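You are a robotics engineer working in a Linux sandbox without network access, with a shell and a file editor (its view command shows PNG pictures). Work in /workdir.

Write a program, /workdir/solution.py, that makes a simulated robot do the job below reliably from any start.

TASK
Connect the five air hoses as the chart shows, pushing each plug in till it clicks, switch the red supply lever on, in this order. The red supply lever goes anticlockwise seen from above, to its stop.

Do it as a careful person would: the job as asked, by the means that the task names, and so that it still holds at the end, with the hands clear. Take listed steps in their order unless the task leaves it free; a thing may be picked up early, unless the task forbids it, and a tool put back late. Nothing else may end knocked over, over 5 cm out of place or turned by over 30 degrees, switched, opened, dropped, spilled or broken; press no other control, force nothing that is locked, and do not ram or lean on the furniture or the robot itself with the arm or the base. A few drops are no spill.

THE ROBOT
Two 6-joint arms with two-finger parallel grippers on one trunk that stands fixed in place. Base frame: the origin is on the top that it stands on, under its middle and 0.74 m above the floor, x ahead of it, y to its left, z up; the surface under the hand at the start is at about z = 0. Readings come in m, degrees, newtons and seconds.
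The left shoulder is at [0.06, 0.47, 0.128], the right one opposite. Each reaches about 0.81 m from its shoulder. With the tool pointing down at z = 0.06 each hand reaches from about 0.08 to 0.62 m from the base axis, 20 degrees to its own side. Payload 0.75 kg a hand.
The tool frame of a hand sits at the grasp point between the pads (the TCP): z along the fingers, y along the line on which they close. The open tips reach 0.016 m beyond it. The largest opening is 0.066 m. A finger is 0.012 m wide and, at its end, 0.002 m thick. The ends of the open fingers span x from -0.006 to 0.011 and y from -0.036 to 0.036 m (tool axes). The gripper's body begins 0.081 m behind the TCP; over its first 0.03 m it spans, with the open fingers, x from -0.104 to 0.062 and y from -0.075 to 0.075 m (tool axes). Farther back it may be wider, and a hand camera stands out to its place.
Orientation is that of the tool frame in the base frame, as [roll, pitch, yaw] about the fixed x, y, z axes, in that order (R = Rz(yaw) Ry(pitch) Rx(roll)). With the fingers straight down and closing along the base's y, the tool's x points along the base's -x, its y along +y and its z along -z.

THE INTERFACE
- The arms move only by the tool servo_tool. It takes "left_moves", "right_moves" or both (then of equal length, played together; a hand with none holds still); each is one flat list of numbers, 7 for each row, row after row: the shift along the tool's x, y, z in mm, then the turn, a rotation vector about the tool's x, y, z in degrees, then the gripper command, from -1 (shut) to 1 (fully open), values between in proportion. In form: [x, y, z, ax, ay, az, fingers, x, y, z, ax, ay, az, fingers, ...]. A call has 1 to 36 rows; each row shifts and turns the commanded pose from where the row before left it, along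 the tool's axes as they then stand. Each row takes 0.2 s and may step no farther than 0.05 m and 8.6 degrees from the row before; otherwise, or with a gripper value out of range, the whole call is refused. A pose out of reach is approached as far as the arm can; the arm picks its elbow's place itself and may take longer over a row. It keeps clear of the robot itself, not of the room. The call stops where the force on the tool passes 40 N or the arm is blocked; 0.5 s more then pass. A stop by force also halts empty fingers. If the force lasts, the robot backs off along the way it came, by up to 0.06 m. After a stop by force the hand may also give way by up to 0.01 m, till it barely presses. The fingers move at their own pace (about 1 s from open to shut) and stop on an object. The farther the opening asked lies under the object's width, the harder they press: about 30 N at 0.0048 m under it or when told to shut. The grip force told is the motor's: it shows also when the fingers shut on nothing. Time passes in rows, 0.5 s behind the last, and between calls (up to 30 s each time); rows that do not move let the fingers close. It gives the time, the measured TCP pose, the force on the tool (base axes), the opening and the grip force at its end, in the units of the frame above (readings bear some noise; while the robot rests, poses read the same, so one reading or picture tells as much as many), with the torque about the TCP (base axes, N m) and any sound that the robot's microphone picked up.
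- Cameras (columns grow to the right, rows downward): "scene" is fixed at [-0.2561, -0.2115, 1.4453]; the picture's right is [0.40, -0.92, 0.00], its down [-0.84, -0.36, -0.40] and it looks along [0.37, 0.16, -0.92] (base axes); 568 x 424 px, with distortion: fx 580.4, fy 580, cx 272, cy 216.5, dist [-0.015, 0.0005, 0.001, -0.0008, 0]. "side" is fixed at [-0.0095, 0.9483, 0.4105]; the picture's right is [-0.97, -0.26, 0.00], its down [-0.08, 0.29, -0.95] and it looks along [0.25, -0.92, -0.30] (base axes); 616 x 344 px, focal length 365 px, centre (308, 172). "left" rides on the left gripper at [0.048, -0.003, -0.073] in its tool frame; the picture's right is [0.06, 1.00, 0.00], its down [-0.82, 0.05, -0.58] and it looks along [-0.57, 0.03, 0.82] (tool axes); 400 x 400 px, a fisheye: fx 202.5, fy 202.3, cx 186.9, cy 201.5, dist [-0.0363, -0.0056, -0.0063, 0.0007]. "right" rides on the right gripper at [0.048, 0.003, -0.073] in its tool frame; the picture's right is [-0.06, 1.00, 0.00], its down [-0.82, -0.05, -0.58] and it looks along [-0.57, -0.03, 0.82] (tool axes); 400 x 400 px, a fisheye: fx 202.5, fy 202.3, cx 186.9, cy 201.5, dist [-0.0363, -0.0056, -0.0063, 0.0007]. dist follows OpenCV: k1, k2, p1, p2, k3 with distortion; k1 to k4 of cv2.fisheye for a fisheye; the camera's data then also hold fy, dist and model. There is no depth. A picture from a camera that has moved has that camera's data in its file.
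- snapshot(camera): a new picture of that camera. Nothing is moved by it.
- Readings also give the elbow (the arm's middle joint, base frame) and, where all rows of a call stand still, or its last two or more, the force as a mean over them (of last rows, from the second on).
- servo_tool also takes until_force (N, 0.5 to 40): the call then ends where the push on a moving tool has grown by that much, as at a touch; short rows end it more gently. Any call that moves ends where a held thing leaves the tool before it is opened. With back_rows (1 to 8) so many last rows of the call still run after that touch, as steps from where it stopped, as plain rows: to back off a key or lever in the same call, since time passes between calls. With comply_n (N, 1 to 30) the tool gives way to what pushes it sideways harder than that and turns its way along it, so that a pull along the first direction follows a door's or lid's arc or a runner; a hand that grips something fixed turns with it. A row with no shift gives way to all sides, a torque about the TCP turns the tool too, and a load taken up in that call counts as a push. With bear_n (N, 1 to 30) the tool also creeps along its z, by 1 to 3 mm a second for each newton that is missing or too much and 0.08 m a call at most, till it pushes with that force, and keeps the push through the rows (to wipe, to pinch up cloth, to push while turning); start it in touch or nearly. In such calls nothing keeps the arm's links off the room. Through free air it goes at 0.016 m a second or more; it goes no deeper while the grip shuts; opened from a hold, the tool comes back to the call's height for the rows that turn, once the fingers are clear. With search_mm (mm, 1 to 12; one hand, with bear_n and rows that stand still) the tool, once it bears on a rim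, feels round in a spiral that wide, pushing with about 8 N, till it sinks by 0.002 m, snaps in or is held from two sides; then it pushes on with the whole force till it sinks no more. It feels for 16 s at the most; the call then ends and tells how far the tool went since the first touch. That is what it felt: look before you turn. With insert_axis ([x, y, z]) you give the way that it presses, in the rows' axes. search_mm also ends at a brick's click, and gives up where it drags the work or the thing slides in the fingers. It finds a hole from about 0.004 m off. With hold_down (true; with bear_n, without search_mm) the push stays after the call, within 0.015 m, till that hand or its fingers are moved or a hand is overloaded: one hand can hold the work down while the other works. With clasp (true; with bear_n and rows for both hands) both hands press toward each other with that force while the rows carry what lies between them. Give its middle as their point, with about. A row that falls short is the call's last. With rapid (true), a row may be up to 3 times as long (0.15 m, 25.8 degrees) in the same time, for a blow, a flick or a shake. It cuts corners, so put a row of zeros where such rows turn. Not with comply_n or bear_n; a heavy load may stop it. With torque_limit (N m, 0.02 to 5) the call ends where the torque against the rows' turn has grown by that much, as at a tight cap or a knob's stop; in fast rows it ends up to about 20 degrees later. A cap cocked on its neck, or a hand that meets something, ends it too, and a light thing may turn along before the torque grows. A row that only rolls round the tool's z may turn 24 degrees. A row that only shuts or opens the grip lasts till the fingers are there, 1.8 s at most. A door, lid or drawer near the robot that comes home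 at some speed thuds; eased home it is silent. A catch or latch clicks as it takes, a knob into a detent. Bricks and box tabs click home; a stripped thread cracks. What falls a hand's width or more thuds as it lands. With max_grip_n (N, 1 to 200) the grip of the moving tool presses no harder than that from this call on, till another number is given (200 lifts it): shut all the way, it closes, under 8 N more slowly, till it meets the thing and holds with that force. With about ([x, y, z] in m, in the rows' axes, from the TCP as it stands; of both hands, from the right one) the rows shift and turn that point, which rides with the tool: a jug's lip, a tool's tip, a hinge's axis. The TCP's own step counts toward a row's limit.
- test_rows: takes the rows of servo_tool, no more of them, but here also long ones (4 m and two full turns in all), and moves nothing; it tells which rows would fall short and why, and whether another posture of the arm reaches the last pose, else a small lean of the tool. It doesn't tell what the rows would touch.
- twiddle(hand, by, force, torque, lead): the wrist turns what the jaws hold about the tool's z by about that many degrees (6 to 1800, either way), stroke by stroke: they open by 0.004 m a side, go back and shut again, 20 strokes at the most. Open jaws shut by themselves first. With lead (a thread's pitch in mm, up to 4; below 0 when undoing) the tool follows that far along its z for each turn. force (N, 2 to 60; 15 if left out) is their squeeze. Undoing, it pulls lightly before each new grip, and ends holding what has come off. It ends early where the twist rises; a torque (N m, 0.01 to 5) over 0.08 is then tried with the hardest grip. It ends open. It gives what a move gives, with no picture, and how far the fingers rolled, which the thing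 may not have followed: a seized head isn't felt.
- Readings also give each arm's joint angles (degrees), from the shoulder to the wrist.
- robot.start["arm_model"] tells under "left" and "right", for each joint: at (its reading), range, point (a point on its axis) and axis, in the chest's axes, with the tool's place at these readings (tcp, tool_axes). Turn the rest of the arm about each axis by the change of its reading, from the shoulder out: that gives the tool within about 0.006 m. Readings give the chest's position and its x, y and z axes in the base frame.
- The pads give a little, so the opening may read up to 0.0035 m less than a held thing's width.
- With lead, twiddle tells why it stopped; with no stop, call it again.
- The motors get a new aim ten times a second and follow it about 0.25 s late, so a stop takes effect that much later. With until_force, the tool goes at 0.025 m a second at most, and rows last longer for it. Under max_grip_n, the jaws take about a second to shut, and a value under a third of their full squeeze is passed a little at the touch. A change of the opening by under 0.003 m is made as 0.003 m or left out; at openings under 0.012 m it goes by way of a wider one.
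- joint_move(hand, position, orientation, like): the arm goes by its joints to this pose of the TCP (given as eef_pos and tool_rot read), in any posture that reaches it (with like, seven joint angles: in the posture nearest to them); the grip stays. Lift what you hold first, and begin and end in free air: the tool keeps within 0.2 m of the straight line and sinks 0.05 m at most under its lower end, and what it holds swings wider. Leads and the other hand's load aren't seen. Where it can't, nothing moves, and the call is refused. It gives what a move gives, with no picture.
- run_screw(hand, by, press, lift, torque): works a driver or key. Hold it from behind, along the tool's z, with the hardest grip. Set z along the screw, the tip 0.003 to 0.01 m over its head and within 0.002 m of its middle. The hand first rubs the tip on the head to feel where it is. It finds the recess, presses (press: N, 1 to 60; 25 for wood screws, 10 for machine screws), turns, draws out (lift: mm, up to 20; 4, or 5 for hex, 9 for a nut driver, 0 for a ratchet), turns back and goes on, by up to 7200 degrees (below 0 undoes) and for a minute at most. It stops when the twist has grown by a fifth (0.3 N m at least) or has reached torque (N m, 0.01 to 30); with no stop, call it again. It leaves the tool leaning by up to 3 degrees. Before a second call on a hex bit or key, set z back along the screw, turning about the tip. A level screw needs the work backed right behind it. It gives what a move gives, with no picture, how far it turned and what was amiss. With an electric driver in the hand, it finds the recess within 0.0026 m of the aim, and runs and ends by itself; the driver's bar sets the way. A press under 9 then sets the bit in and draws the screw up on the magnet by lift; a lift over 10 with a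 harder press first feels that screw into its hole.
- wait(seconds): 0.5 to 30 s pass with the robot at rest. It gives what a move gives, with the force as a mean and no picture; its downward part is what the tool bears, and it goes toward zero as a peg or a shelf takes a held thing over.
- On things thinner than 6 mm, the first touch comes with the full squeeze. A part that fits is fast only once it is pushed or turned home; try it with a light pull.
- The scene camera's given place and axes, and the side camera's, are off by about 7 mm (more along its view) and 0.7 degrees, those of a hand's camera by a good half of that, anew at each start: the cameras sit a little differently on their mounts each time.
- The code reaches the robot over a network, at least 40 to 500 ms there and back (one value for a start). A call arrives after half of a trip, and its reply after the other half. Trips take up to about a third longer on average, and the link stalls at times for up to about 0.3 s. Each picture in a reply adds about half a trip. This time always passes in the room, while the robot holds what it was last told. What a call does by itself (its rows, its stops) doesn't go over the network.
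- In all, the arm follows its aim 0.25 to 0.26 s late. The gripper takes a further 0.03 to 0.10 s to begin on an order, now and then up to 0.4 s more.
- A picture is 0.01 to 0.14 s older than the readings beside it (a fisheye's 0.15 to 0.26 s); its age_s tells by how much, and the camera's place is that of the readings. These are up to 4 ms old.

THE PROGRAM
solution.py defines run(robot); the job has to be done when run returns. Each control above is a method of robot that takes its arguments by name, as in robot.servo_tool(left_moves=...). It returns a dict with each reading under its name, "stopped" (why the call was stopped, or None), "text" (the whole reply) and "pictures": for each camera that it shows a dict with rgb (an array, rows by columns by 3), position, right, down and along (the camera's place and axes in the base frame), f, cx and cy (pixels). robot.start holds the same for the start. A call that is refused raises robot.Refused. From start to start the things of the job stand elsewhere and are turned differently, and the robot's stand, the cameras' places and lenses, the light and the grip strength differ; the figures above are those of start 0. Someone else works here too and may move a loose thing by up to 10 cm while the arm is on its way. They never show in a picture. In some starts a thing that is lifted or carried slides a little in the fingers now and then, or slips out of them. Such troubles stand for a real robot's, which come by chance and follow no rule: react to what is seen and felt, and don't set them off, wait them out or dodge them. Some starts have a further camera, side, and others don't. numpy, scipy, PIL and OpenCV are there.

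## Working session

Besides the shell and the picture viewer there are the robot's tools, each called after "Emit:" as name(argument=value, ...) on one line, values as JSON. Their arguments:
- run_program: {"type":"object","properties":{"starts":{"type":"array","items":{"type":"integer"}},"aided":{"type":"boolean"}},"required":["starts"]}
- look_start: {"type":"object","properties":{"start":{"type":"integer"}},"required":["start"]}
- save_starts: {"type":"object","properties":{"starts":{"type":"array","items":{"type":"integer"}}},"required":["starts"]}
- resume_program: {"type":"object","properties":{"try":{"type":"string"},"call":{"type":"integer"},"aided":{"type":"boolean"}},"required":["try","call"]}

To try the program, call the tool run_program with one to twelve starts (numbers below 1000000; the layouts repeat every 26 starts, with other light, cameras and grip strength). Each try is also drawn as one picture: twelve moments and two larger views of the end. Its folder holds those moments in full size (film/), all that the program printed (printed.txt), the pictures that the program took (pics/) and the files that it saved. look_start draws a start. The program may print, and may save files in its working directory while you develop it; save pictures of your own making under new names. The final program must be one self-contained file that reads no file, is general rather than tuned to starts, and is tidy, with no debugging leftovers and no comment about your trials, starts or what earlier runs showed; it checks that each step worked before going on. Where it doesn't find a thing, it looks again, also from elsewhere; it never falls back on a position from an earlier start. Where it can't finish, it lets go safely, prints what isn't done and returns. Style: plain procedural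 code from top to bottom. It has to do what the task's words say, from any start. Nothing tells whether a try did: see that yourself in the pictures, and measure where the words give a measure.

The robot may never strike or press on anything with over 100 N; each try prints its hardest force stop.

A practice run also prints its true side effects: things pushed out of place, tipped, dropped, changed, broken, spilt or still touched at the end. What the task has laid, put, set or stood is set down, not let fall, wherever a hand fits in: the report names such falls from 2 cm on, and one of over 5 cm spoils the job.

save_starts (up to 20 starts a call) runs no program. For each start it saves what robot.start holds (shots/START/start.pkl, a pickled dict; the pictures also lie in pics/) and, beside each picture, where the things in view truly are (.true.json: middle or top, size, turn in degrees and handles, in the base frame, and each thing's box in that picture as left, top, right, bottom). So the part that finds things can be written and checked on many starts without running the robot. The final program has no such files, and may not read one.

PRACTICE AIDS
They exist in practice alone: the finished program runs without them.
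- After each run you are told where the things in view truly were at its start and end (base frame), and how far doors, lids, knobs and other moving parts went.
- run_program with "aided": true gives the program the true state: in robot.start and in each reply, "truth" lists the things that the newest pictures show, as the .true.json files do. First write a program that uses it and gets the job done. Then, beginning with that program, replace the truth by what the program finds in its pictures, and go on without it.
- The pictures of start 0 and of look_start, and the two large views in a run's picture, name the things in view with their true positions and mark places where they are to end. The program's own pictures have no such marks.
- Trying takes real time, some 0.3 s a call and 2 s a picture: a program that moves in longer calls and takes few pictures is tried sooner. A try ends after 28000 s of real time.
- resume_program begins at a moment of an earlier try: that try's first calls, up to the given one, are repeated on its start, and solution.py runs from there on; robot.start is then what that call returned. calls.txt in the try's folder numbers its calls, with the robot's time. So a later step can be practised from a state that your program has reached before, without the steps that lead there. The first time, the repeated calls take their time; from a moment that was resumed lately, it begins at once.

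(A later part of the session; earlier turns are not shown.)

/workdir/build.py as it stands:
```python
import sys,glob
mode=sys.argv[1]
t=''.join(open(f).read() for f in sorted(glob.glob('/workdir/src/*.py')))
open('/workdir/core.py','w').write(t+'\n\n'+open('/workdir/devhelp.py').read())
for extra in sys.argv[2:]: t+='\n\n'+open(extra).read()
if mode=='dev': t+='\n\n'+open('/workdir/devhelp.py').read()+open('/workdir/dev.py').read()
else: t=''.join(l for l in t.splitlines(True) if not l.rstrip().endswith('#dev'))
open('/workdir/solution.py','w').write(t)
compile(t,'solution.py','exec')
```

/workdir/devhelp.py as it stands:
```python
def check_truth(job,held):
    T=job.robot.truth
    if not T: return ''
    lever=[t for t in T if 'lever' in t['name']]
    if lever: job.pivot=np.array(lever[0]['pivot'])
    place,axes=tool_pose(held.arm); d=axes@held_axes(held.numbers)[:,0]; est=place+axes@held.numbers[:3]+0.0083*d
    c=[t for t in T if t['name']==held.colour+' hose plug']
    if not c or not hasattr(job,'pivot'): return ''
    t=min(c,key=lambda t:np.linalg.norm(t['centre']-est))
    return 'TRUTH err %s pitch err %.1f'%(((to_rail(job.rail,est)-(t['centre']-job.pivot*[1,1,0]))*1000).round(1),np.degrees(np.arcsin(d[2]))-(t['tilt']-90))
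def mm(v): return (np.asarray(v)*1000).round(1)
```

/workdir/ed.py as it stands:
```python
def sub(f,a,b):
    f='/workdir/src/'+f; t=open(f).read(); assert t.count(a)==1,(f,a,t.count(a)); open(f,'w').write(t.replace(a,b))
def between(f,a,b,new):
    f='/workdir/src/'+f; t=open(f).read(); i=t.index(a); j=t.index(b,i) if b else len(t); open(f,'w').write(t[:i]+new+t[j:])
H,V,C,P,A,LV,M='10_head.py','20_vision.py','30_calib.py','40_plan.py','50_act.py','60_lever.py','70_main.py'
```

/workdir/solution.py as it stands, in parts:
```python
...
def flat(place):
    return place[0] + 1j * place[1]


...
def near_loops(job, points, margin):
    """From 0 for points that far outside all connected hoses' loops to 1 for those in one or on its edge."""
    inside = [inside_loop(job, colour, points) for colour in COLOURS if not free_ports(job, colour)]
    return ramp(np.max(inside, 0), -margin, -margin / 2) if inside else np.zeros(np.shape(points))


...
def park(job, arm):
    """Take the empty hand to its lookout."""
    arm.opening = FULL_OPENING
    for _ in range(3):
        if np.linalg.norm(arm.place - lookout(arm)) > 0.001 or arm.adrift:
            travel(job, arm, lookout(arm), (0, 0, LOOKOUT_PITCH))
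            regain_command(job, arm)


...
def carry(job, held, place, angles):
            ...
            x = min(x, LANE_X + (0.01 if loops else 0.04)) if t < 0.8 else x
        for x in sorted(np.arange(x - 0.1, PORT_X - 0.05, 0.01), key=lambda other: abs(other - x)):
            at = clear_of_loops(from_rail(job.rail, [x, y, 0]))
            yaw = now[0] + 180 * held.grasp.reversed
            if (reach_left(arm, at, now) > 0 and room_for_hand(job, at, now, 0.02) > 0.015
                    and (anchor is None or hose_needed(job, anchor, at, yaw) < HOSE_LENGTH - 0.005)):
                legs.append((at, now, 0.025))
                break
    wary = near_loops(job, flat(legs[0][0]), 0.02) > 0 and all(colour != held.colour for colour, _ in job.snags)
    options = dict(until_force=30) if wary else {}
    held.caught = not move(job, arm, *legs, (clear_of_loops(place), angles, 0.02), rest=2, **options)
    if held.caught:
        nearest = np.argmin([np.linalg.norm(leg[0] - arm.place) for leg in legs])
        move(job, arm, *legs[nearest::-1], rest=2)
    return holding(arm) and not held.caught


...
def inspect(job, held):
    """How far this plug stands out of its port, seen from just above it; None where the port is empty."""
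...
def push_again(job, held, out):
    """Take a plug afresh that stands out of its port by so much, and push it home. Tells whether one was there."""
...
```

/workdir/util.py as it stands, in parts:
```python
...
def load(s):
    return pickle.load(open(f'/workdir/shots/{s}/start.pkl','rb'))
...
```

View /workdir/v/a.png

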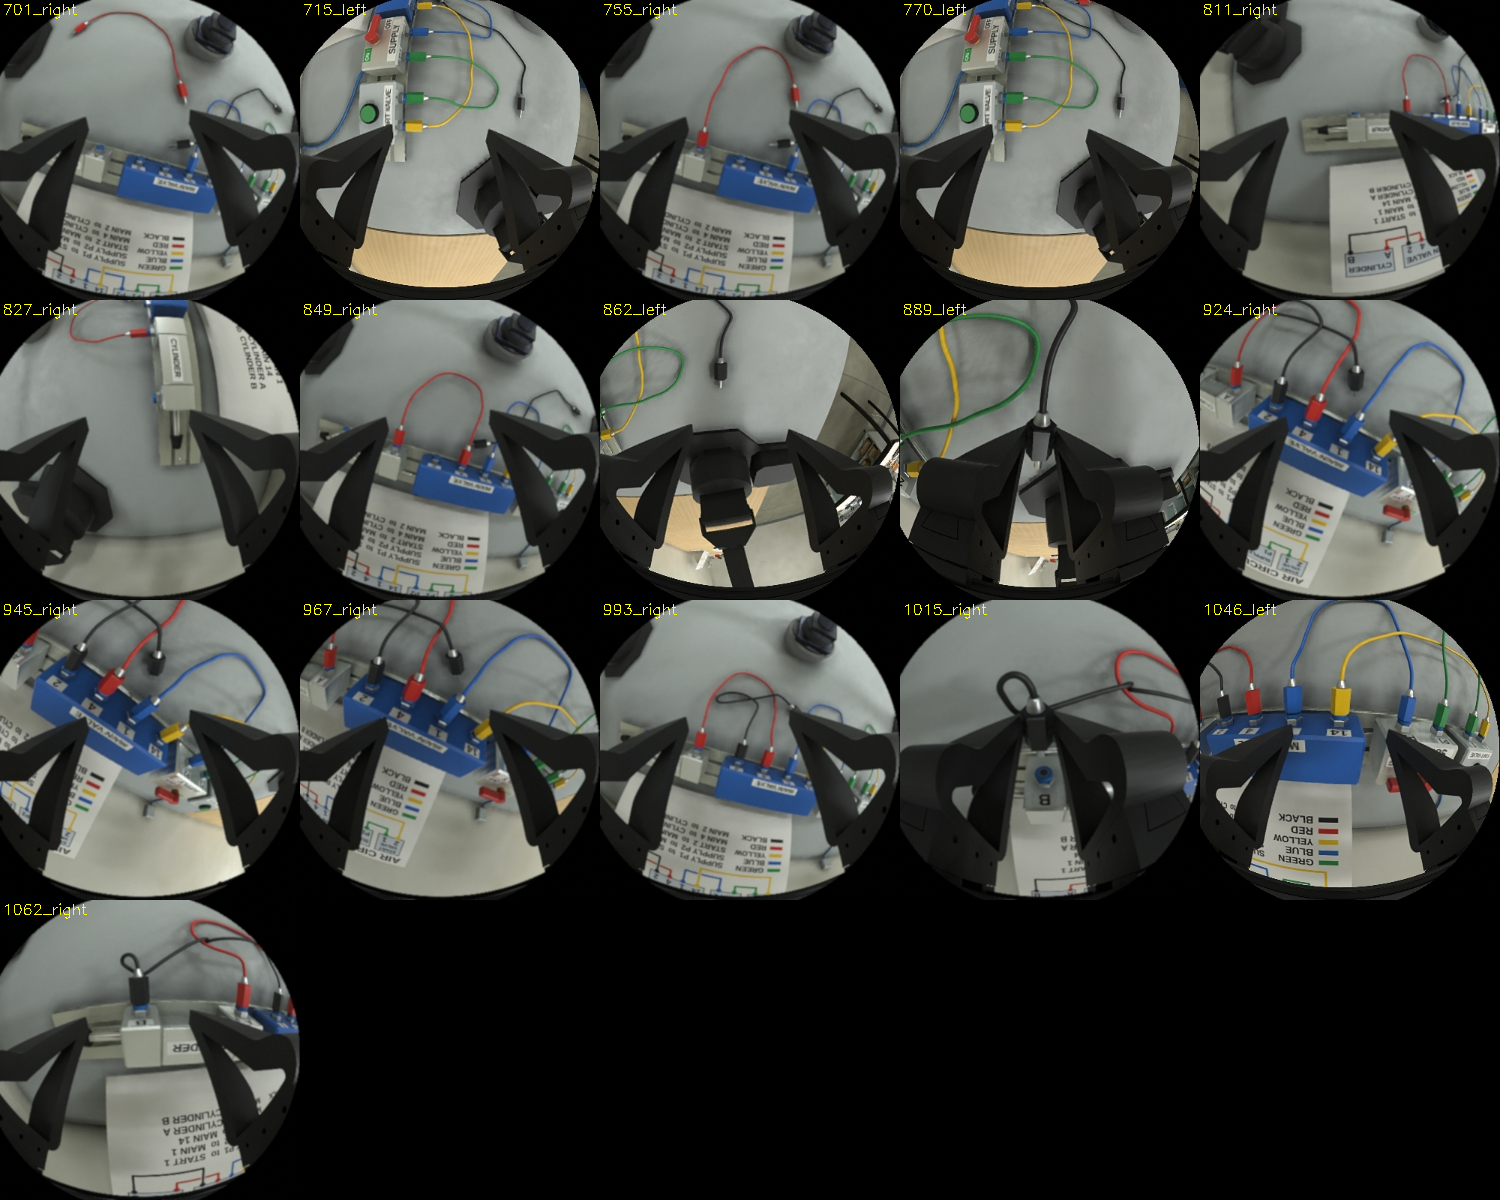

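```bash
cd /workdir && cp solution.py final_030.py
python3 build.py dev && cat dev.py | head -80
```

```text
# ---- development wrapper (not part of the final program)
import pickle as _pickle, time as _time, traceback as _traceback, contextlib as _ctx, io as _io
class _Log:
    def __init__(s, robot):
        s.r = robot; s.start = robot.start; s.Refused = robot.Refused; s.log = [('start', {}, robot.start)]; s.truth = robot.start.get('truth')
    def __getattr__(s, name):
        f = getattr(s.r, name)
        def call(**k):
            out = f(**k); s.log.append((name, k, out))
            if out.get('truth'): s.truth = out['truth']
            if name == 'snapshot': print('   [pic %d %s]' % (len(s.log) - 1, k['camera']))
            return out
        return call
_main = run
def run(robot):
    r = _Log(robot); t = _time.process_time(); w = _time.time(); out = _io.StringIO()
    np.set_printoptions(suppress=True, linewidth=200, legacy='1.25')
    with _ctx.redirect_stdout(out):
        try:
            _main(r)
        except Exception:
            print(_traceback.format_exc())
    _pickle.dump(r.log, open('log.pkl', 'wb'))
    text = out.getvalue(); open('dev.txt', 'w').write(text)
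    print('seated %d notseated %d stops %d |' % (text.count('has clicked'), text.count('NOT SEATED'), text.count('STOPPED')), text.strip().splitlines()[-1][:150],
          '| cpu %.0f wall %.0f rss %d' % (_time.process_time() - t, _time.time() - w, __import__('resource').getrusage(0).ru_maxrss / 1024))
```

Emit:
run_program(starts=[325,324], aided=true)

```text
start 325: the program ran to its end; ended at 1076 s after 613 calls; force stops 1, the hardest at 40 N; side effects: none; picture: runs/033_start325/film.png
truly, at the start (base frame, m): green air hose middle [0.354, 0.308, 0.003]; green hose plug middle [0.358, 0.491, 0.008], turned 94.0 degrees; green hose plug middle [0.35, 0.125, 0.008], turned 36.0 degrees; blue air hose middle [0.109, -0.121, 0.003]; blue hose plug middle [0.091, 0.062, 0.008], turned 72.0 degrees; blue hose plug middle [0.126, -0.303, 0.008], turned 42.0 degrees; yellow air hose middle [0.126, 0.096, 0.003]; yellow hose plug middle [0.111, 0.278, 0.008], turned 51.0 degrees; yellow hose plug middle [0.142, -0.086, 0.008], turned 65.0 degrees; red air hose middle [0.262, 0.255, 0.003]; red hose plug middle [0.31, 0.432, 0.008], turned 45.0 degrees; red hose plug middle [0.215, 0.079, 0.008], turned 30.0 degrees; black air hose middle [0.321, -0.268, 0.003]; black hose plug middle [0.29, -0.087, 0.008], turned 105.0 degrees; black hose plug middle [0.352, -0.448, 0.008], turned 47.0 degrees; red supply lever middle [0.419, 0.155, 0.09], turned to 0.0 degrees (shut 0.0, open 90.0)
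truly, at the end (base frame, m): green air hose middle [0.27, 0.245, 0.025]; green hose plug middle [0.362, 0.264, 0.045], turned -115.0 degrees; green hose plug middle [0.362, 0.194, 0.045], turned 95.0 degrees; blue air hose middle [0.265, 0.09, 0.025]; blue hose plug middle [0.362, 0.144, 0.045], turned 91.0 degrees; blue hose plug middle [0.362, 0.027, 0.045], turned 84.0 degrees; yellow air hose middle [0.283, 0.189, 0.033]; yellow hose plug middle [0.362, 0.309, 0.045], turned -106.0 degrees; yellow hose plug middle [0.362, 0.074, 0.045], turned 77.0 degrees; red air hose middle [0.274, -0.049, 0.027]; red hose plug middle [0.361, -0.019, 0.045], turned -93.0 degrees; red hose plug middle [0.361, -0.139, 0.045], turned 82.0 degrees; black air hose middle [0.291, -0.172, 0.042]; black hose plug middle [0.362, -0.066, 0.045], turned 101.0 degrees; black hose plug middle [0.362, -0.253, 0.045], turned 89.0 degrees; red supply lever middle [0.433, 0.169, 0.09], turned to 90.0 degrees (shut 0.0, open 90.0)
truly, parts that move: red supply lever turns from 0 (shut) to 90 (open) degrees: 0 at the start, 0 to 90 on the way, 90 at the end
seated 10 notseated 1 stops 4 | All five hoses are connected and the supply is on. | cpu 90 wall 1795 rss 287

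start 324: the program ran to its end; ended at 1347 s after 736 calls; force stops 2, the hardest at 44 N; side effects: none; picture: runs/033_start324/film.png
truly, at the start (base frame, m): green air hose middle [0.218, 0.233, 0.003]; green hose plug middle [0.235, 0.415, 0.008], turned 90.0 degrees; green hose plug middle [0.201, 0.051, 0.008], turned 32.0 degrees; blue air hose middle [0.184, -0.305, 0.003]; blue hose plug middle [0.185, -0.122, 0.008], turned 67.0 degrees; blue hose plug middle [0.183, -0.488, 0.008], turned 37.0 degrees; yellow air hose middle [0.2, 0.346, 0.003]; yellow hose plug middle [0.236, 0.525, 0.008], turned 35.0 degrees; yellow hose plug middle [0.163, 0.166, 0.008], turned 49.0 degrees; red air hose middle [0.041, 0.133, 0.003]; red hose plug middle [0.011, 0.313, 0.008], turned 69.0 degrees; red hose plug middle [0.07, -0.048, 0.008], turned 54.0 degrees; black air hose middle [0.125, -0.172, 0.003]; black hose plug middle [0.126, 0.011, 0.008], turned 95.0 degrees; black hose plug middle [0.124, -0.355, 0.008], turned 37.0 degrees; red supply lever middle [0.319, 0.155, 0.09], turned to 0.0 degrees (shut 0.0, open 90.0)
truly, at the end (base frame, m): green air hose middle [0.162, 0.23, 0.024]; green hose plug middle [0.261, 0.264, 0.045], turned -133.0 degrees; green hose plug middle [0.262, 0.194, 0.045], turned 76.0 degrees; blue air hose middle [0.165, 0.089, 0.026]; blue hose plug middle [0.262, 0.144, 0.045], turned 90.0 degrees; blue hose plug middle [0.262, 0.027, 0.045], turned 86.0 degrees; yellow air hose middle [0.184, 0.192, 0.034]; yellow hose plug middle [0.262, 0.309, 0.045], turned -97.0 degrees; yellow hose plug middle [0.262, 0.074, 0.045], turned 81.0 degrees; red air hose middle [0.165, -0.073, 0.028];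 red hose plug middle [0.262, -0.019, 0.045], turned 89.0 degrees; red hose plug middle [0.262, -0.139, 0.045], turned 91.0 degrees; black air hose middle [0.172, -0.157, 0.03]; black hose plug middle [0.262, -0.066, 0.045], turned 90.0 degrees; black hose plug middle [0.262, -0.253, 0.045], turned 89.0 degrees; red supply lever middle [0.333, 0.169, 0.09], turned to 90.0 degrees (shut 0.0, open 90.0)
truly, parts that move: red supply lever turns from 0 (shut) to 90 (open) degrees: 0 at the start, 0 to 90 on the way, 90 at the end
seated 10 notseated 0 stops 3 | All five hoses are connected and the supply is on. | cpu 143 wall 2028 rss 305
```

```bash
cd /workdir; python3 summ.py 033_start325 033_start324 | cut -c1-200; grep -h "inspect\|STOPPED" runs/033_start325/dev.txt runs/033_start324/dev.txt | cut -c1-150; python3 story.py 033_start325 0 20
```

```text
== 033_start325

k4 #53 R black .35 -.44 -81 . 10 .4 .4 -> CB h67(10) P(23,16!)
k6 #105 R black .31 -.06 18 . 10 .0 .0 -> M2 h119(10) P(23,16!)
k6 #155 L red .31 .42 73 . 10 .4 1.6 -> M4 h169(10) <b> P(23,18!)
red>yel #195 R red .26 -.09 12 . 10 3.2 5.3 -> CA h210(10) P(23,15!)
red>yel k6 #246 L green .36 .48 91 . 10 .1 8.8 -> S1 h260(10) P(23,16!)
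red>yel #286 L green .34 .12 3 . 10 1.9 1.9 -> P1 h300(11) P(23,16!)
red>yel #326 L blue .09 .05 93 12 . 1.8 5.9 -> P2 h340(0) P(18,18!)
blu>yel red>yel #365 L blue .12 -.08 -116 . 10 1.4 2.7 -> M1 h379(10) <b> P(23,16!)
red>yel #405 L yellow .12 .20 -73 . 10 .0 10.6 -> .2 .33 58
#425 L yellow .19 .32 99 . 10 .0 1.7 -> S2 h439(10) P(18,16!)
#471 L yellow .24 -. -142 . 10 7.3 7.3 -> M14 w15.9/14.8 <F40> FAIL
#494 L yellow .25 .00 -96 . 10 .6 23.5 -> 'TUG' .25 .06 -.07 .13 off[2.-0.20.]0.8341632425785066 pinch0.4 pinch0.7
#520 L yellow .18 .13 -66 . 10 .1 1.1 -> M14 down [-0.   0.5 -0.6] gap 1.5 [ 2.  -1.7
#536 L yellow .15 .11 -79 . 10 .1 1.1 -> M14 h550(10) P(23,15!)...... i6=1.7... | lever now 91.5 | All five hoses are connected and the supply is on.
== 033_start324

#49 L yellow .16 .17 -105 . 10 .2 8.3 -> .05 .25 -125
k7 #83 L green .23 .40 83 . 10 .2 1.6 -> S1 h97(10) P(18,16!)
k7 #136 L green .21 .04 -30 . 10 .3 1.7 -> P1 h150(10) P(18,17!)
k7 #189 L blue .18 -.13 -91 . 20 .8 10.3 -> .14 .05 60
k7 #229 L blue .13 .05 62 . . 1.4 9.2 -> P2 h243(-5) P(4,0) h259(-10) P(23,15!)
blu>red bla>blu bla>red k7 #299 L blue .12 -.12 -70 . 20 3.5 17.4 -> M1 h313(20) P(4,1) h329(20) P(18,16!)
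k7 #383 L yellow .04 .25 -126 . 10 1.9 8.4 -> M14 h398(10) P(23,15!)
#422 L yellow .11 .34 -93 . 10 .8 28.5 -> 'TUG' .11 .28 -.07 -.13 off[-0.0.0.]0.8378169894218446 <F40> pinch18.5 <F44>
blu>bla #444 L yellow .11 .34 -95 . 10 1.8 32.0 -> 'TUG' .11 .24 -.01 -.07 off[-1.0.10.]0.8293096363544464 pinch3.2
yel>red #462 L yellow .09 .27 67 . 10 2.7 2.7 -> S2 h476(10) P(18,16!)
#499 R black .11 -.02 95 . 10 .0 10.9 -> 'TUG' .11 -.08 .05 -.04 off[1.0.1-0.]0.6564584551379085 pinch2.7
#517 R black .13 -.33 -111 -12 20 2.6 6.6 -> CB h531(20) P(23,16!)
k6 #576 R black .13 .02 85 . 10 .0 .0 -> M2 h591(10) P(23,17!)
#617 R red .09 -.02 -90 -12 10 2.6 6.7 -> CA h631(10) P(23,18!)
#657 R red .03 .09 116 12 10 2.6 2.6 -> M4 h671(10) <b> P(23,17!).......... | lever now 92.5 | All five hoses are connected and the supply is on.
   STOPPED left 342.4 stopped in row 4 (left hand): the arm was blocked; the commanded pose is now the measured one
   STOPPED left 691.4 stopped in row 4 (left hand): the arm was blocked; the commanded pose is now the measured one
   STOPPED left 839.0 stopped in row 11 (left hand): the force on the tool passed its limit at 40 N (the readings are from
   down [-0.   0.5 -0.6] gap 1.5 [ 2.  -1.7  4.7] width 17.0    STOPPED left 933.7 stopped in row 4 (left hand): the held thing left the tool; the com
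   inspect 0 0.1 score 0.43 filled 1.00 side 1.2
   inspect 1 0.4 score 0.37 filled 1.00 side 1.1
   inspect 2 0.6 score 0.39 filled 1.00 side 0.1
   inspect 3 0.2 score 0.39 filled 1.00 side 0.4
   inspect 4 0.2 score 0.43 filled 1.00 side 0.5
   inspect 5 0.9 score 0.38 filled 1.00 side -0.5
   inspect 6 1.7 score 0.42 filled 1.00 side -0.1
   inspect 7 0.5 score 0.43 filled 1.00 side 0.2
   inspect 8 0.7 score 0.41 filled 1.00 side 0.7
   inspect 9 -0.0 score 0.46 filled 1.00 side 0.7
   STOPPED left 830.2 stopped in row 1 (left hand): the force on the tool passed its limit at 40 N (the readings are from 
   STOPPED left 840.8 stopped in row 2 (left hand): the force on the tool passed its limit at 44 N (the readings are from 
   STOPPED right 1261.9 stopped in row 4 (right hand): the arm was blocked; the commanded pose is now the measured one
   inspect 0 -0.3 score 0.45 filled 1.00 side 1.2
   inspect 1 0.9 score 0.39 filled 1.00 side -0.3
   inspect 2 0.4 score 0.40 filled 1.00 side 0.4
   inspect 3 0.7 score 0.41 filled 1.00 side 0.5
   inspect 4 -0.3 score 0.46 filled 1.00 side 0.3
   inspect 5 0.8 score 0.40 filled 1.00 side 0.1
   inspect 6 -0.1 score 0.43 filled 1.00 side -0.2
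   inspect 7 0.2 score 0.44 filled 1.00 side -0.9
   inspect 8 -0.3 score 0.43 filled 1.00 side -1.0
   inspect 9 -0.1 score 0.46 filled 1.00 side -0.1
```

View /workdir/v/a.png

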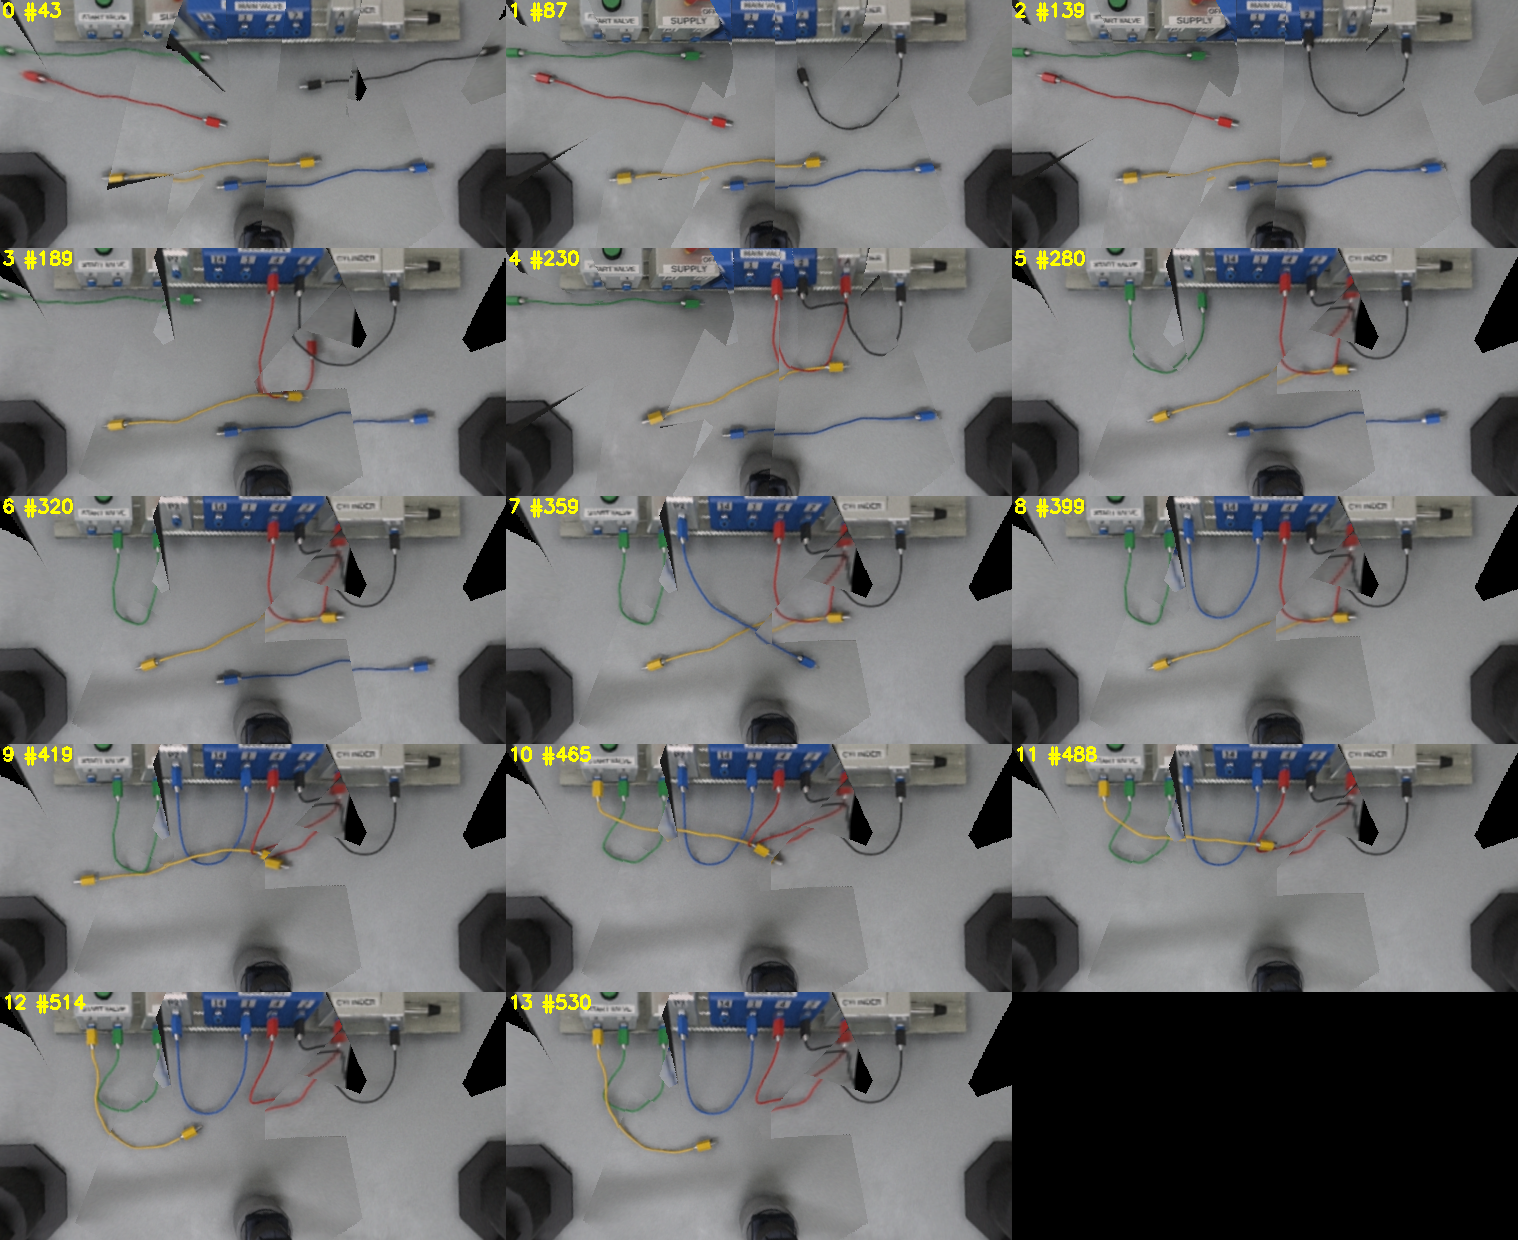

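```bash
cd /workdir && for r in 024_start76 024_start78 024_start44 023_start40 023_start49; do echo == $r; grep -n "inspect\|again\|come out\|Not done" runs/$r/dev.txt | awk '{printf "%s %s %s; ", $2,$3,$4}'; echo; python3 - <<E
import pickle
log=pickle.load(open('runs/$r/log.pkl','rb'))
tr=[o['truth'] for n,k,o in log if o.get('truth')]
d={}
for t in tr[-14:]:
    for x in t:
        if 'plug' in x['name']: d[(x['name'][:3],round(x['middle'][1],2))]=x['middle'][0]
print(d)
E
done; awk 'NR>1{d=$2-p; if($2>1080 && $2<1200) printf "%s:%.1f%s ", $1,d,substr($4,1,2)} {p=$2}' runs/032_start325/calls.txt
```

```text
== 024_start76
inspect 8 2.2; again 16.3 ; inspect 8 2.2; again 15.7 ; inspect 8 2.0; again 15.7 ; inspect 8 2.1; inspect 0 -0.1; inspect 1 0.7; inspect 2 0.4; inspect 3 0.2; inspect 5 0.6; inspect 6 -0.0; inspect 7 0.2; inspect 8 None; inspect 8 None; inspect 8 None; red hose has; inspect 9 -0.6; inspect 0 -0.1; inspect 1 0.8; inspect 2 0.3; inspect 3 0.2; inspect 5 0.4; inspect 6 -0.1; inspect 7 0.0; inspect 8 0.1; inspect 9 -0.9; done: not connected:; 
== 024_start78
inspect 0 0.1; inspect 1 None; inspect 1 None; inspect 1 None; green hose has; inspect 2 0.9; inspect 3 0.3; inspect 5 0.2; inspect 7 0.2; inspect 9 0.6; inspect 0 2.8; again 16.8 ; inspect 0 0.5; inspect 1 0.3; inspect 2 1.2; inspect 3 1.0; inspect 4 0.9; inspect 5 0.3; inspect 6 -0.2; inspect 7 0.2; inspect 8 0.6; inspect 9 0.7; 
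== 024_start44
inspect 5 6.5; again 16.8 ; inspect 5 1.3; inspect 0 0.3; inspect 1 0.7; inspect 2 0.6; inspect 3 0.6; inspect 4 0.2; inspect 5 1.5; inspect 6 0.7; inspect 7 0.3; inspect 8 -0.3; inspect 9 -1.6; 
== 023_start40
inspect 0 1.0; inspect 1 1.1; inspect 2 0.8; inspect 4 None; inspect 4 None; inspect 4 None; yellow hose has; inspect 7 0.1; inspect 9 -0.5; inspect 6 4.9; again 16.8 ; inspect 6 -0.7; inspect 0 0.9; inspect 1 1.0; inspect 2 0.7; inspect 3 1.2; inspect 4 -0.1; inspect 5 0.4; inspect 6 -0.1; inspect 7 0.6; inspect 8 -0.9; inspect 9 -0.1; 
== 023_start49
inspect 8 4.4; again 14.7 ; inspect 8 0.7; inspect 0 0.1; inspect 1 0.8; inspect 2 0.3; inspect 3 -0.0; inspect 4 -0.6; inspect 5 0.1; inspect 6 0.2; inspect 7 0.1; inspect 8 0.1; inspect 9 1.0; 
592:1.4se 593:1.5se 594:0.3sn 595:3.0se 596:2.5se 597:1.7se 598:1.8se 599:1.4se 600:1.6se 601:1.5se 602:6.4se 603:0.3sn 604:3.6se 605:1.0jo 606:0.2sn 607:0.6sn 608:7.6se 609:0.2sn 610:2.4se 611:1.8se 612:1.7se 613:1.4se 614:1.3se 615:1.6se 616:0.2sn 617:3.1se 618:2.6se 619:1.6se 620:1.7se 621:1.4se 622:1.5se 623:1.6se 624:6.6se 625:0.3sn 626:3.7se 627:0.9jo 628:0.3sn 629:0.6sn 630:6.6se 631:0.3sn 632:3.6se 633:0.2sn 634:1.6se 635:2.1se 636:1.7se 637:1.3se 638:1.7se 639:8.1se 640:1.8se 641:1.3se 642:6.7se 643:0.3sn 644:3.6se 645:1.0jo 646:0.2sn 647:0.6sn 648:5.2se 649:0.2sn Traceback (most recent call last):
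  File "<stdin>", line 7, in <module>
KeyError: 'middle'
Traceback (most recent call last):
  File "<stdin>", line 7, in <module>
KeyError: 'middle'
Traceback (most recent call last):
  File "<stdin>", line 7, in <module>
KeyError: 'middle'
Traceback (most recent call last):
  File "<stdin>", line 7, in <module>
KeyError: 'middle'
Traceback (most recent call last):
  File "<stdin>", line 7, in <module>
KeyError: 'middle'
```

```bash
cd /workdir && python3 - <<'E'
from ed import *
sub(A,"""    wary = near_loops(job, flat(legs[0][0]), 0.02) > 0 and all(colour != held.colour for colour, _ in job.snags)
    options = dict(until_force=30) if wary else {}
""","""    snagged = any(colour == held.colour for colour, _ in job.snags)
    options = dict(until_force=40 if snagged else 30) if snagged or near_loops(job, flat(legs[0][0]), 0.02) > 0 else {}
""")
sub(A,"""    for _ in range(3):
        if out is not None and (out > 0.0022 or not held.clicked):
            out = inspect(job, held) if push_again(job, held, out) else None
""","""    for allowed in (0.0014, 0.0022, 0.0022):
        if out is not None and (out > allowed or not held.clicked):
            there = push_again(job, held, out) or held.clicked and out < 0.003
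            out = inspect(job, held) if there else None
""")
E
python3 build.py dev && sed -i 's/for allowed in (0.0014, 0.0022, 0.0022)/for allowed in (-0.01, 0.0022, 0.0022)/' solution.py && grep -n "for allowed" solution.py
```

```text
1945:    for allowed in (-0.01, 0.0022, 0.0022):
```

Emit:
run_program(starts=[348,358,351,350,354], aided=true)

```text
start 348: the program ran to its end; ended at 1221 s after 827 calls; force stops 0; side effects: none; picture: runs/034_start348/film.png
truly, at the start (base frame, m): green air hose middle [0.299, 0.294, 0.003]; green hose plug middle [0.291, 0.477, 0.008], turned 98.0 degrees; green hose plug middle [0.307, 0.112, 0.008], turned 40.0 degrees; blue air hose middle [0.293, -0.303, 0.003]; blue hose plug middle [0.315, -0.121, 0.008], turned 60.0 degrees; blue hose plug middle [0.27, -0.484, 0.008], turned 30.0 degrees; yellow air hose middle [0.133, 0.186, 0.005]; yellow hose plug middle [0.178, 0.364, 0.008], turned 48.0 degrees; yellow hose plug middle [0.09, 0.008, 0.008], turned 57.0 degrees; red air hose middle [0.127, 0.106, 0.003]; red hose plug middle [0.119, 0.285, 0.008], turned 116.0 degrees; red hose plug middle [0.139, -0.074, 0.008], turned 87.0 degrees; black air hose middle [0.17, -0.174, 0.003]; black hose plug middle [0.205, 0.006, 0.008], turned 84.0 degrees; black hose plug middle [0.135, -0.354, 0.008], turned 27.0 degrees; red supply lever middle [0.419, 0.155, 0.09], turned to 0.0 degrees (shut 0.0, open 90.0)
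truly, at the end (base frame, m): green air hose middle [0.263, 0.235, 0.023]; green hose plug middle [0.362, 0.264, 0.045], turned 163.0 degrees; green hose plug middle [0.362, 0.194, 0.045], turned -87.0 degrees; blue air hose middle [0.265, 0.091, 0.026]; blue hose plug middle [0.362, 0.144, 0.045], turned -176.0 degrees; blue hose plug middle [0.362, 0.027, 0.045], turned 117.0 degrees; yellow air hose middle [0.283, 0.194, 0.034]; yellow hose plug middle [0.362, 0.309, 0.045], turned 92.0 degrees; yellow hose plug middle [0.362, 0.074, 0.045], turned 90.0 degrees; red air hose middle [0.265, -0.076, 0.027]; red hose plug middle [0.362, -0.019, 0.045], turned 87.0 degrees; red hose plug middle [0.362, -0.139, 0.045], turned -88.0 degrees; black air hose middle [0.273, -0.156, 0.028]; black hose plug middle [0.362, -0.066, 0.045], turned 88.0 degrees; black hose plug middle [0.362, -0.253, 0.045], turned 88.0 degrees; red supply lever middle [0.433, 0.169, 0.09], turned to 90.0 degrees (shut 0.0, open 90.0)
truly, parts that move: red supply lever turns from 0 (shut) to 90 (open) degrees: 0 at the start, 0 to 90 on the way, 90 at the end
seated 10 notseated 0 stops 16 | All five hoses are connected and the supply is on. | cpu 99 wall 1894 rss 276

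start 358: the program ran to its end; ended at 1146 s after 785 calls; force stops 0; side effects: none; picture: runs/034_start358/film.png
truly, at the start (base frame, m): green air hose middle [0.309, 0.24, 0.003]; green hose plug middle [0.314, 0.423, 0.008], turned 93.0 degrees; green hose plug middle [0.303, 0.057, 0.008], turned 36.0 degrees; blue air hose middle [0.182, -0.304, 0.003]; blue hose plug middle [0.146, -0.125, 0.008], turned 78.0 degrees; blue hose plug middle [0.219, -0.484, 0.008], turned 48.0 degrees; yellow air hose middle [0.164, 0.175, 0.003]; yellow hose plug middle [0.176, 0.358, 0.008], turned 43.0 degrees; yellow hose plug middle [0.153, -0.008, 0.008], turned 57.0 degrees; red air hose middle [0.238, 0.221, 0.003]; red hose plug middle [0.251, 0.404, 0.008], turned 55.0 degrees; red hose plug middle [0.225, 0.039, 0.008], turned 40.0 degrees; black air hose middle [0.298, -0.299, 0.003]; black hose plug middle [0.284, -0.117, 0.008], turned 99.0 degrees; black hose plug middle [0.312, -0.482, 0.008], turned 42.0 degrees; red supply lever middle [0.419, 0.105, 0.09], turned to 0.0 degrees (shut 0.0, open 90.0)
truly, at the end (base frame, m): green air hose middle [0.263, 0.185, 0.023]; green hose plug middle [0.362, 0.214, 0.045], turned 136.0 degrees; green hose plug middle [0.362, 0.144, 0.045], turned -88.0 degrees; blue air hose middle [0.264, 0.042, 0.03]; blue hose plug middle [0.362, 0.094, 0.045], turned 133.0 degrees; blue hose plug middle [0.362, -0.023, 0.045], turned -93.0 degrees; yellow air hose middle [0.284, 0.145, 0.034]; yellow hose plug middle [0.362, 0.259, 0.045], turned -89.0 degrees; yellow hose plug middle [0.362, 0.024, 0.045], turned 91.0 degrees; red air hose middle [0.265, -0.123, 0.027]; red hose plug middle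 [0.362, -0.069, 0.045], turned 90.0 degrees; red hose plug middle [0.362, -0.189, 0.045], turned 88.0 degrees; black air hose middle [0.273, -0.205, 0.028]; black hose plug middle [0.362, -0.116, 0.045], turned -134.0 degrees; black hose plug middle [0.362, -0.303, 0.045], turned 88.0 degrees; red supply lever middle [0.433, 0.119, 0.09], turned to 90.0 degrees (shut 0.0, open 90.0)
truly, parts that move: red supply lever turns from 0 (shut) to 90 (open) degrees: 0 at the start, 0 to 90 on the way, 90 at the end
seated 10 notseated 1 stops 12 | All five hoses are connected and the supply is on. | cpu 103 wall 1715 rss 286

start 351: the program ran to its end; ended at 3640 s after 1509 calls; force stops 0; side effects: none; picture: runs/034_start351/film.png
truly, at the start (base frame, m): green air hose middle [0.354, 0.308, 0.003]; green hose plug middle [0.358, 0.491, 0.008], turned 94.0 degrees; green hose plug middle [0.35, 0.125, 0.008], turned 36.0 degrees; blue air hose middle [0.109, -0.121, 0.003]; blue hose plug middle [0.091, 0.062, 0.008], turned 72.0 degrees; blue hose plug middle [0.126, -0.303, 0.008], turned 42.0 degrees; yellow air hose middle [0.126, 0.096, 0.003]; yellow hose plug middle [0.111, 0.278, 0.008], turned 51.0 degrees; yellow hose plug middle [0.142, -0.086, 0.008], turned 65.0 degrees; red air hose middle [0.262, 0.255, 0.003]; red hose plug middle [0.31, 0.432, 0.008], turned 45.0 degrees; red hose plug middle [0.215, 0.079, 0.008], turned 30.0 degrees; black air hose middle [0.321, -0.268, 0.003]; black hose plug middle [0.29, -0.087, 0.008], turned 105.0 degrees; black hose plug middle [0.352, -0.448, 0.008], turned 47.0 degrees; red supply lever middle [0.419, 0.155, 0.09], turned to 0.0 degrees (shut 0.0, open 90.0)
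truly, at the end (base frame, m): green air hose middle [0.263, 0.237, 0.024]; green hose plug middle [0.362, 0.264, 0.045], turned -53.0 degrees; green hose plug middle [0.362, 0.194, 0.045], turned 76.0 degrees; blue air hose middle [0.204, 0.1, 0.017]; blue hose plug middle [0.071, 0.223, 0.008], turned -169.0 degrees; blue hose plug middle [0.362, 0.027, 0.045], turned 26.0 degrees; yellow air hose middle [0.126, 0.097, 0.003]; yellow hose plug middle [0.11, 0.279, 0.008], turned -91.0 degrees; yellow hose plug middle [0.144, -0.086, 0.008], turned 75.0 degrees; red air hose middle [0.265, -0.074, 0.028]; red hose plug middle [0.362, -0.019, 0.045], turned 96.0 degrees; red hose plug middle [0.362, -0.139, 0.045], turned -76.0 degrees; black air hose middle [0.273, -0.156, 0.028]; black hose plug middle [0.362, -0.066, 0.045], turned 87.0 degrees; black hose plug middle [0.362, -0.253, 0.045], turned 175.0 degrees; red supply lever middle [0.419, 0.155, 0.09], turned to 0.0 degrees (shut 0.0, open 90.0)
truly, parts that move: red supply lever turns from 0 (shut) to 90 (open) degrees: 0 at the start, 0 to 0 on the way, 0 at the end
seated 7 notseated 0 stops 2 | Not done: blue hose to SUPPLY P2, yellow hose to START 2, yellow hose to MAIN 14; the supply lever is left off | cpu 233 wall 4201 rss 591

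start 350: the program ran to its end; ended at 1826 s after 921 calls; force stops 0; side effects: none; picture: runs/034_start350/film.png
truly, at the start (base frame, m): green air hose middle [0.218, 0.233, 0.003]; green hose plug middle [0.235, 0.415, 0.008], turned 90.0 degrees; green hose plug middle [0.201, 0.051, 0.008], turned 32.0 degrees; blue air hose middle [0.184, -0.305, 0.003]; blue hose plug middle [0.185, -0.122, 0.008], turned 67.0 degrees; blue hose plug middle [0.183, -0.488, 0.008], turned 37.0 degrees; yellow air hose middle [0.2, 0.346, 0.003]; yellow hose plug middle [0.236, 0.525, 0.008], turned 35.0 degrees; yellow hose plug middle [0.163, 0.166, 0.008], turned 49.0 degrees; red air hose middle [0.041, 0.133, 0.003]; red hose plug middle [0.011, 0.313, 0.008], turned 69.0 degrees; red hose plug middle [0.07, -0.048, 0.008], turned 54.0 degrees; black air hose middle [0.125, -0.172, 0.003]; black hose plug middle [0.126, 0.011, 0.008], turned 95.0 degrees; black hose plug middle [0.124, -0.355, 0.008], turned 37.0 degrees; red supply lever middle [0.319, 0.155, 0.09], turned to 0.0 degrees (shut 0.0, open 90.0)
truly, at the end (base frame, m): green air hose middle [0.164, 0.233, 0.024]; green hose plug middle [0.262, 0.264, 0.045], turned -91.0 degrees; green hose plug middle [0.262, 0.194, 0.045], turned -89.0 degrees; blue air hose middle [0.165, 0.092, 0.026]; blue hose plug middle [0.262, 0.144, 0.045], turned -91.0 degrees; blue hose plug middle [0.262, 0.027, 0.045], turned 92.0 degrees; yellow air hose middle [0.183, 0.195, 0.036]; yellow hose plug middle [0.262, 0.309, 0.045], turned 89.0 degrees; yellow hose plug middle [0.262, 0.074, 0.045], turned 90.0 degrees; red air hose middle [0.175, -0.071, 0.03]; red hose plug middle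 [0.262, -0.019, 0.045], turned -90.0 degrees; red hose plug middle [0.262, -0.139, 0.045], turned -89.0 degrees; black air hose middle [0.176, -0.16, 0.026]; black hose plug middle [0.262, -0.066, 0.045], turned -90.0 degrees; black hose plug middle [0.262, -0.253, 0.045], turned -90.0 degrees; red supply lever middle [0.333, 0.169, 0.09], turned to 90.0 degrees (shut 0.0, open 90.0)
truly, parts that move: red supply lever turns from 0 (shut) to 90 (open) degrees: 0 at the start, 0 to 90 on the way, 90 at the end
seated 10 notseated 0 stops 13 | All five hoses are connected and the supply is on. | cpu 153 wall 2680 rss 316

start 354: the program ran to its end; ended at 1308 s after 826 calls; force stops 0; side effects: none; picture: runs/034_start354/film.png
truly, at the start (base frame, m): green air hose middle [0.283, 0.159, 0.003]; green hose plug middle [0.269, 0.342, 0.008], turned -137.0 degrees; green hose plug middle [0.268, -0.021, 0.008], turned -72.0 degrees; blue air hose middle [0.119, -0.149, 0.003]; blue hose plug middle [0.176, 0.022, 0.008], turned 102.0 degrees; blue hose plug middle [0.093, -0.33, 0.008], turned 12.0 degrees; yellow air hose middle [0.131, 0.126, 0.003]; yellow hose plug middle [0.141, 0.308, 0.008], turned -6.0 degrees; yellow hose plug middle [0.105, -0.055, 0.008], turned -158.0 degrees; red air hose middle [0.233, 0.255, 0.003]; red hose plug middle [0.225, 0.438, 0.008], turned 62.0 degrees; red hose plug middle [0.24, 0.073, 0.008], turned 47.0 degrees; black air hose middle [0.318, -0.109, 0.003]; black hose plug middle [0.311, 0.074, 0.008], turned -137.0 degrees; black hose plug middle [0.333, -0.292, 0.008], turned -25.0 degrees; red supply lever middle [0.419, 0.155, 0.09], turned to 0.0 degrees (shut 0.0, open 90.0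)
truly, at the end (base frame, m): green air hose middle [0.263, 0.232, 0.024]; green hose plug middle [0.362, 0.264, 0.045], turned -178.0 degrees; green hose plug middle [0.362, 0.194, 0.045], turned 87.0 degrees; blue air hose middle [0.266, 0.094, 0.024]; blue hose plug middle [0.362, 0.144, 0.045], turned 132.0 degrees; blue hose plug middle [0.362, 0.027, 0.045], turned -112.0 degrees; yellow air hose middle [0.284, 0.195, 0.034]; yellow hose plug middle [0.362, 0.309, 0.045], turned 175.0 degrees; yellow hose plug middle [0.362, 0.074, 0.045], turned 85.0 degrees; red air hose middle [0.265, -0.072, 0.029]; red hose plug middle [0.362, -0.019, 0.045], turned -87.0 degrees; red hose plug middle [0.362, -0.139, 0.045], turned 88.0 degrees; black air hose middle [0.272, -0.156, 0.028]; black hose plug middle [0.362, -0.066, 0.045], turned 90.0 degrees; black hose plug middle [0.362, -0.253, 0.045], turned 87.0 degrees; red supply lever middle [0.433, 0.169, 0.09], turned to 90.0 degrees (shut 0.0, open 90.0)
truly, parts that move: red supply lever turns from 0 (shut) to 90 (open) degrees: 0 at the start, 0 to 90 on the way, 90 at the end
seated 10 notseated 0 stops 13 | All five hoses are connected and the supply is on. | cpu 116 wall 1982 rss 280
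```

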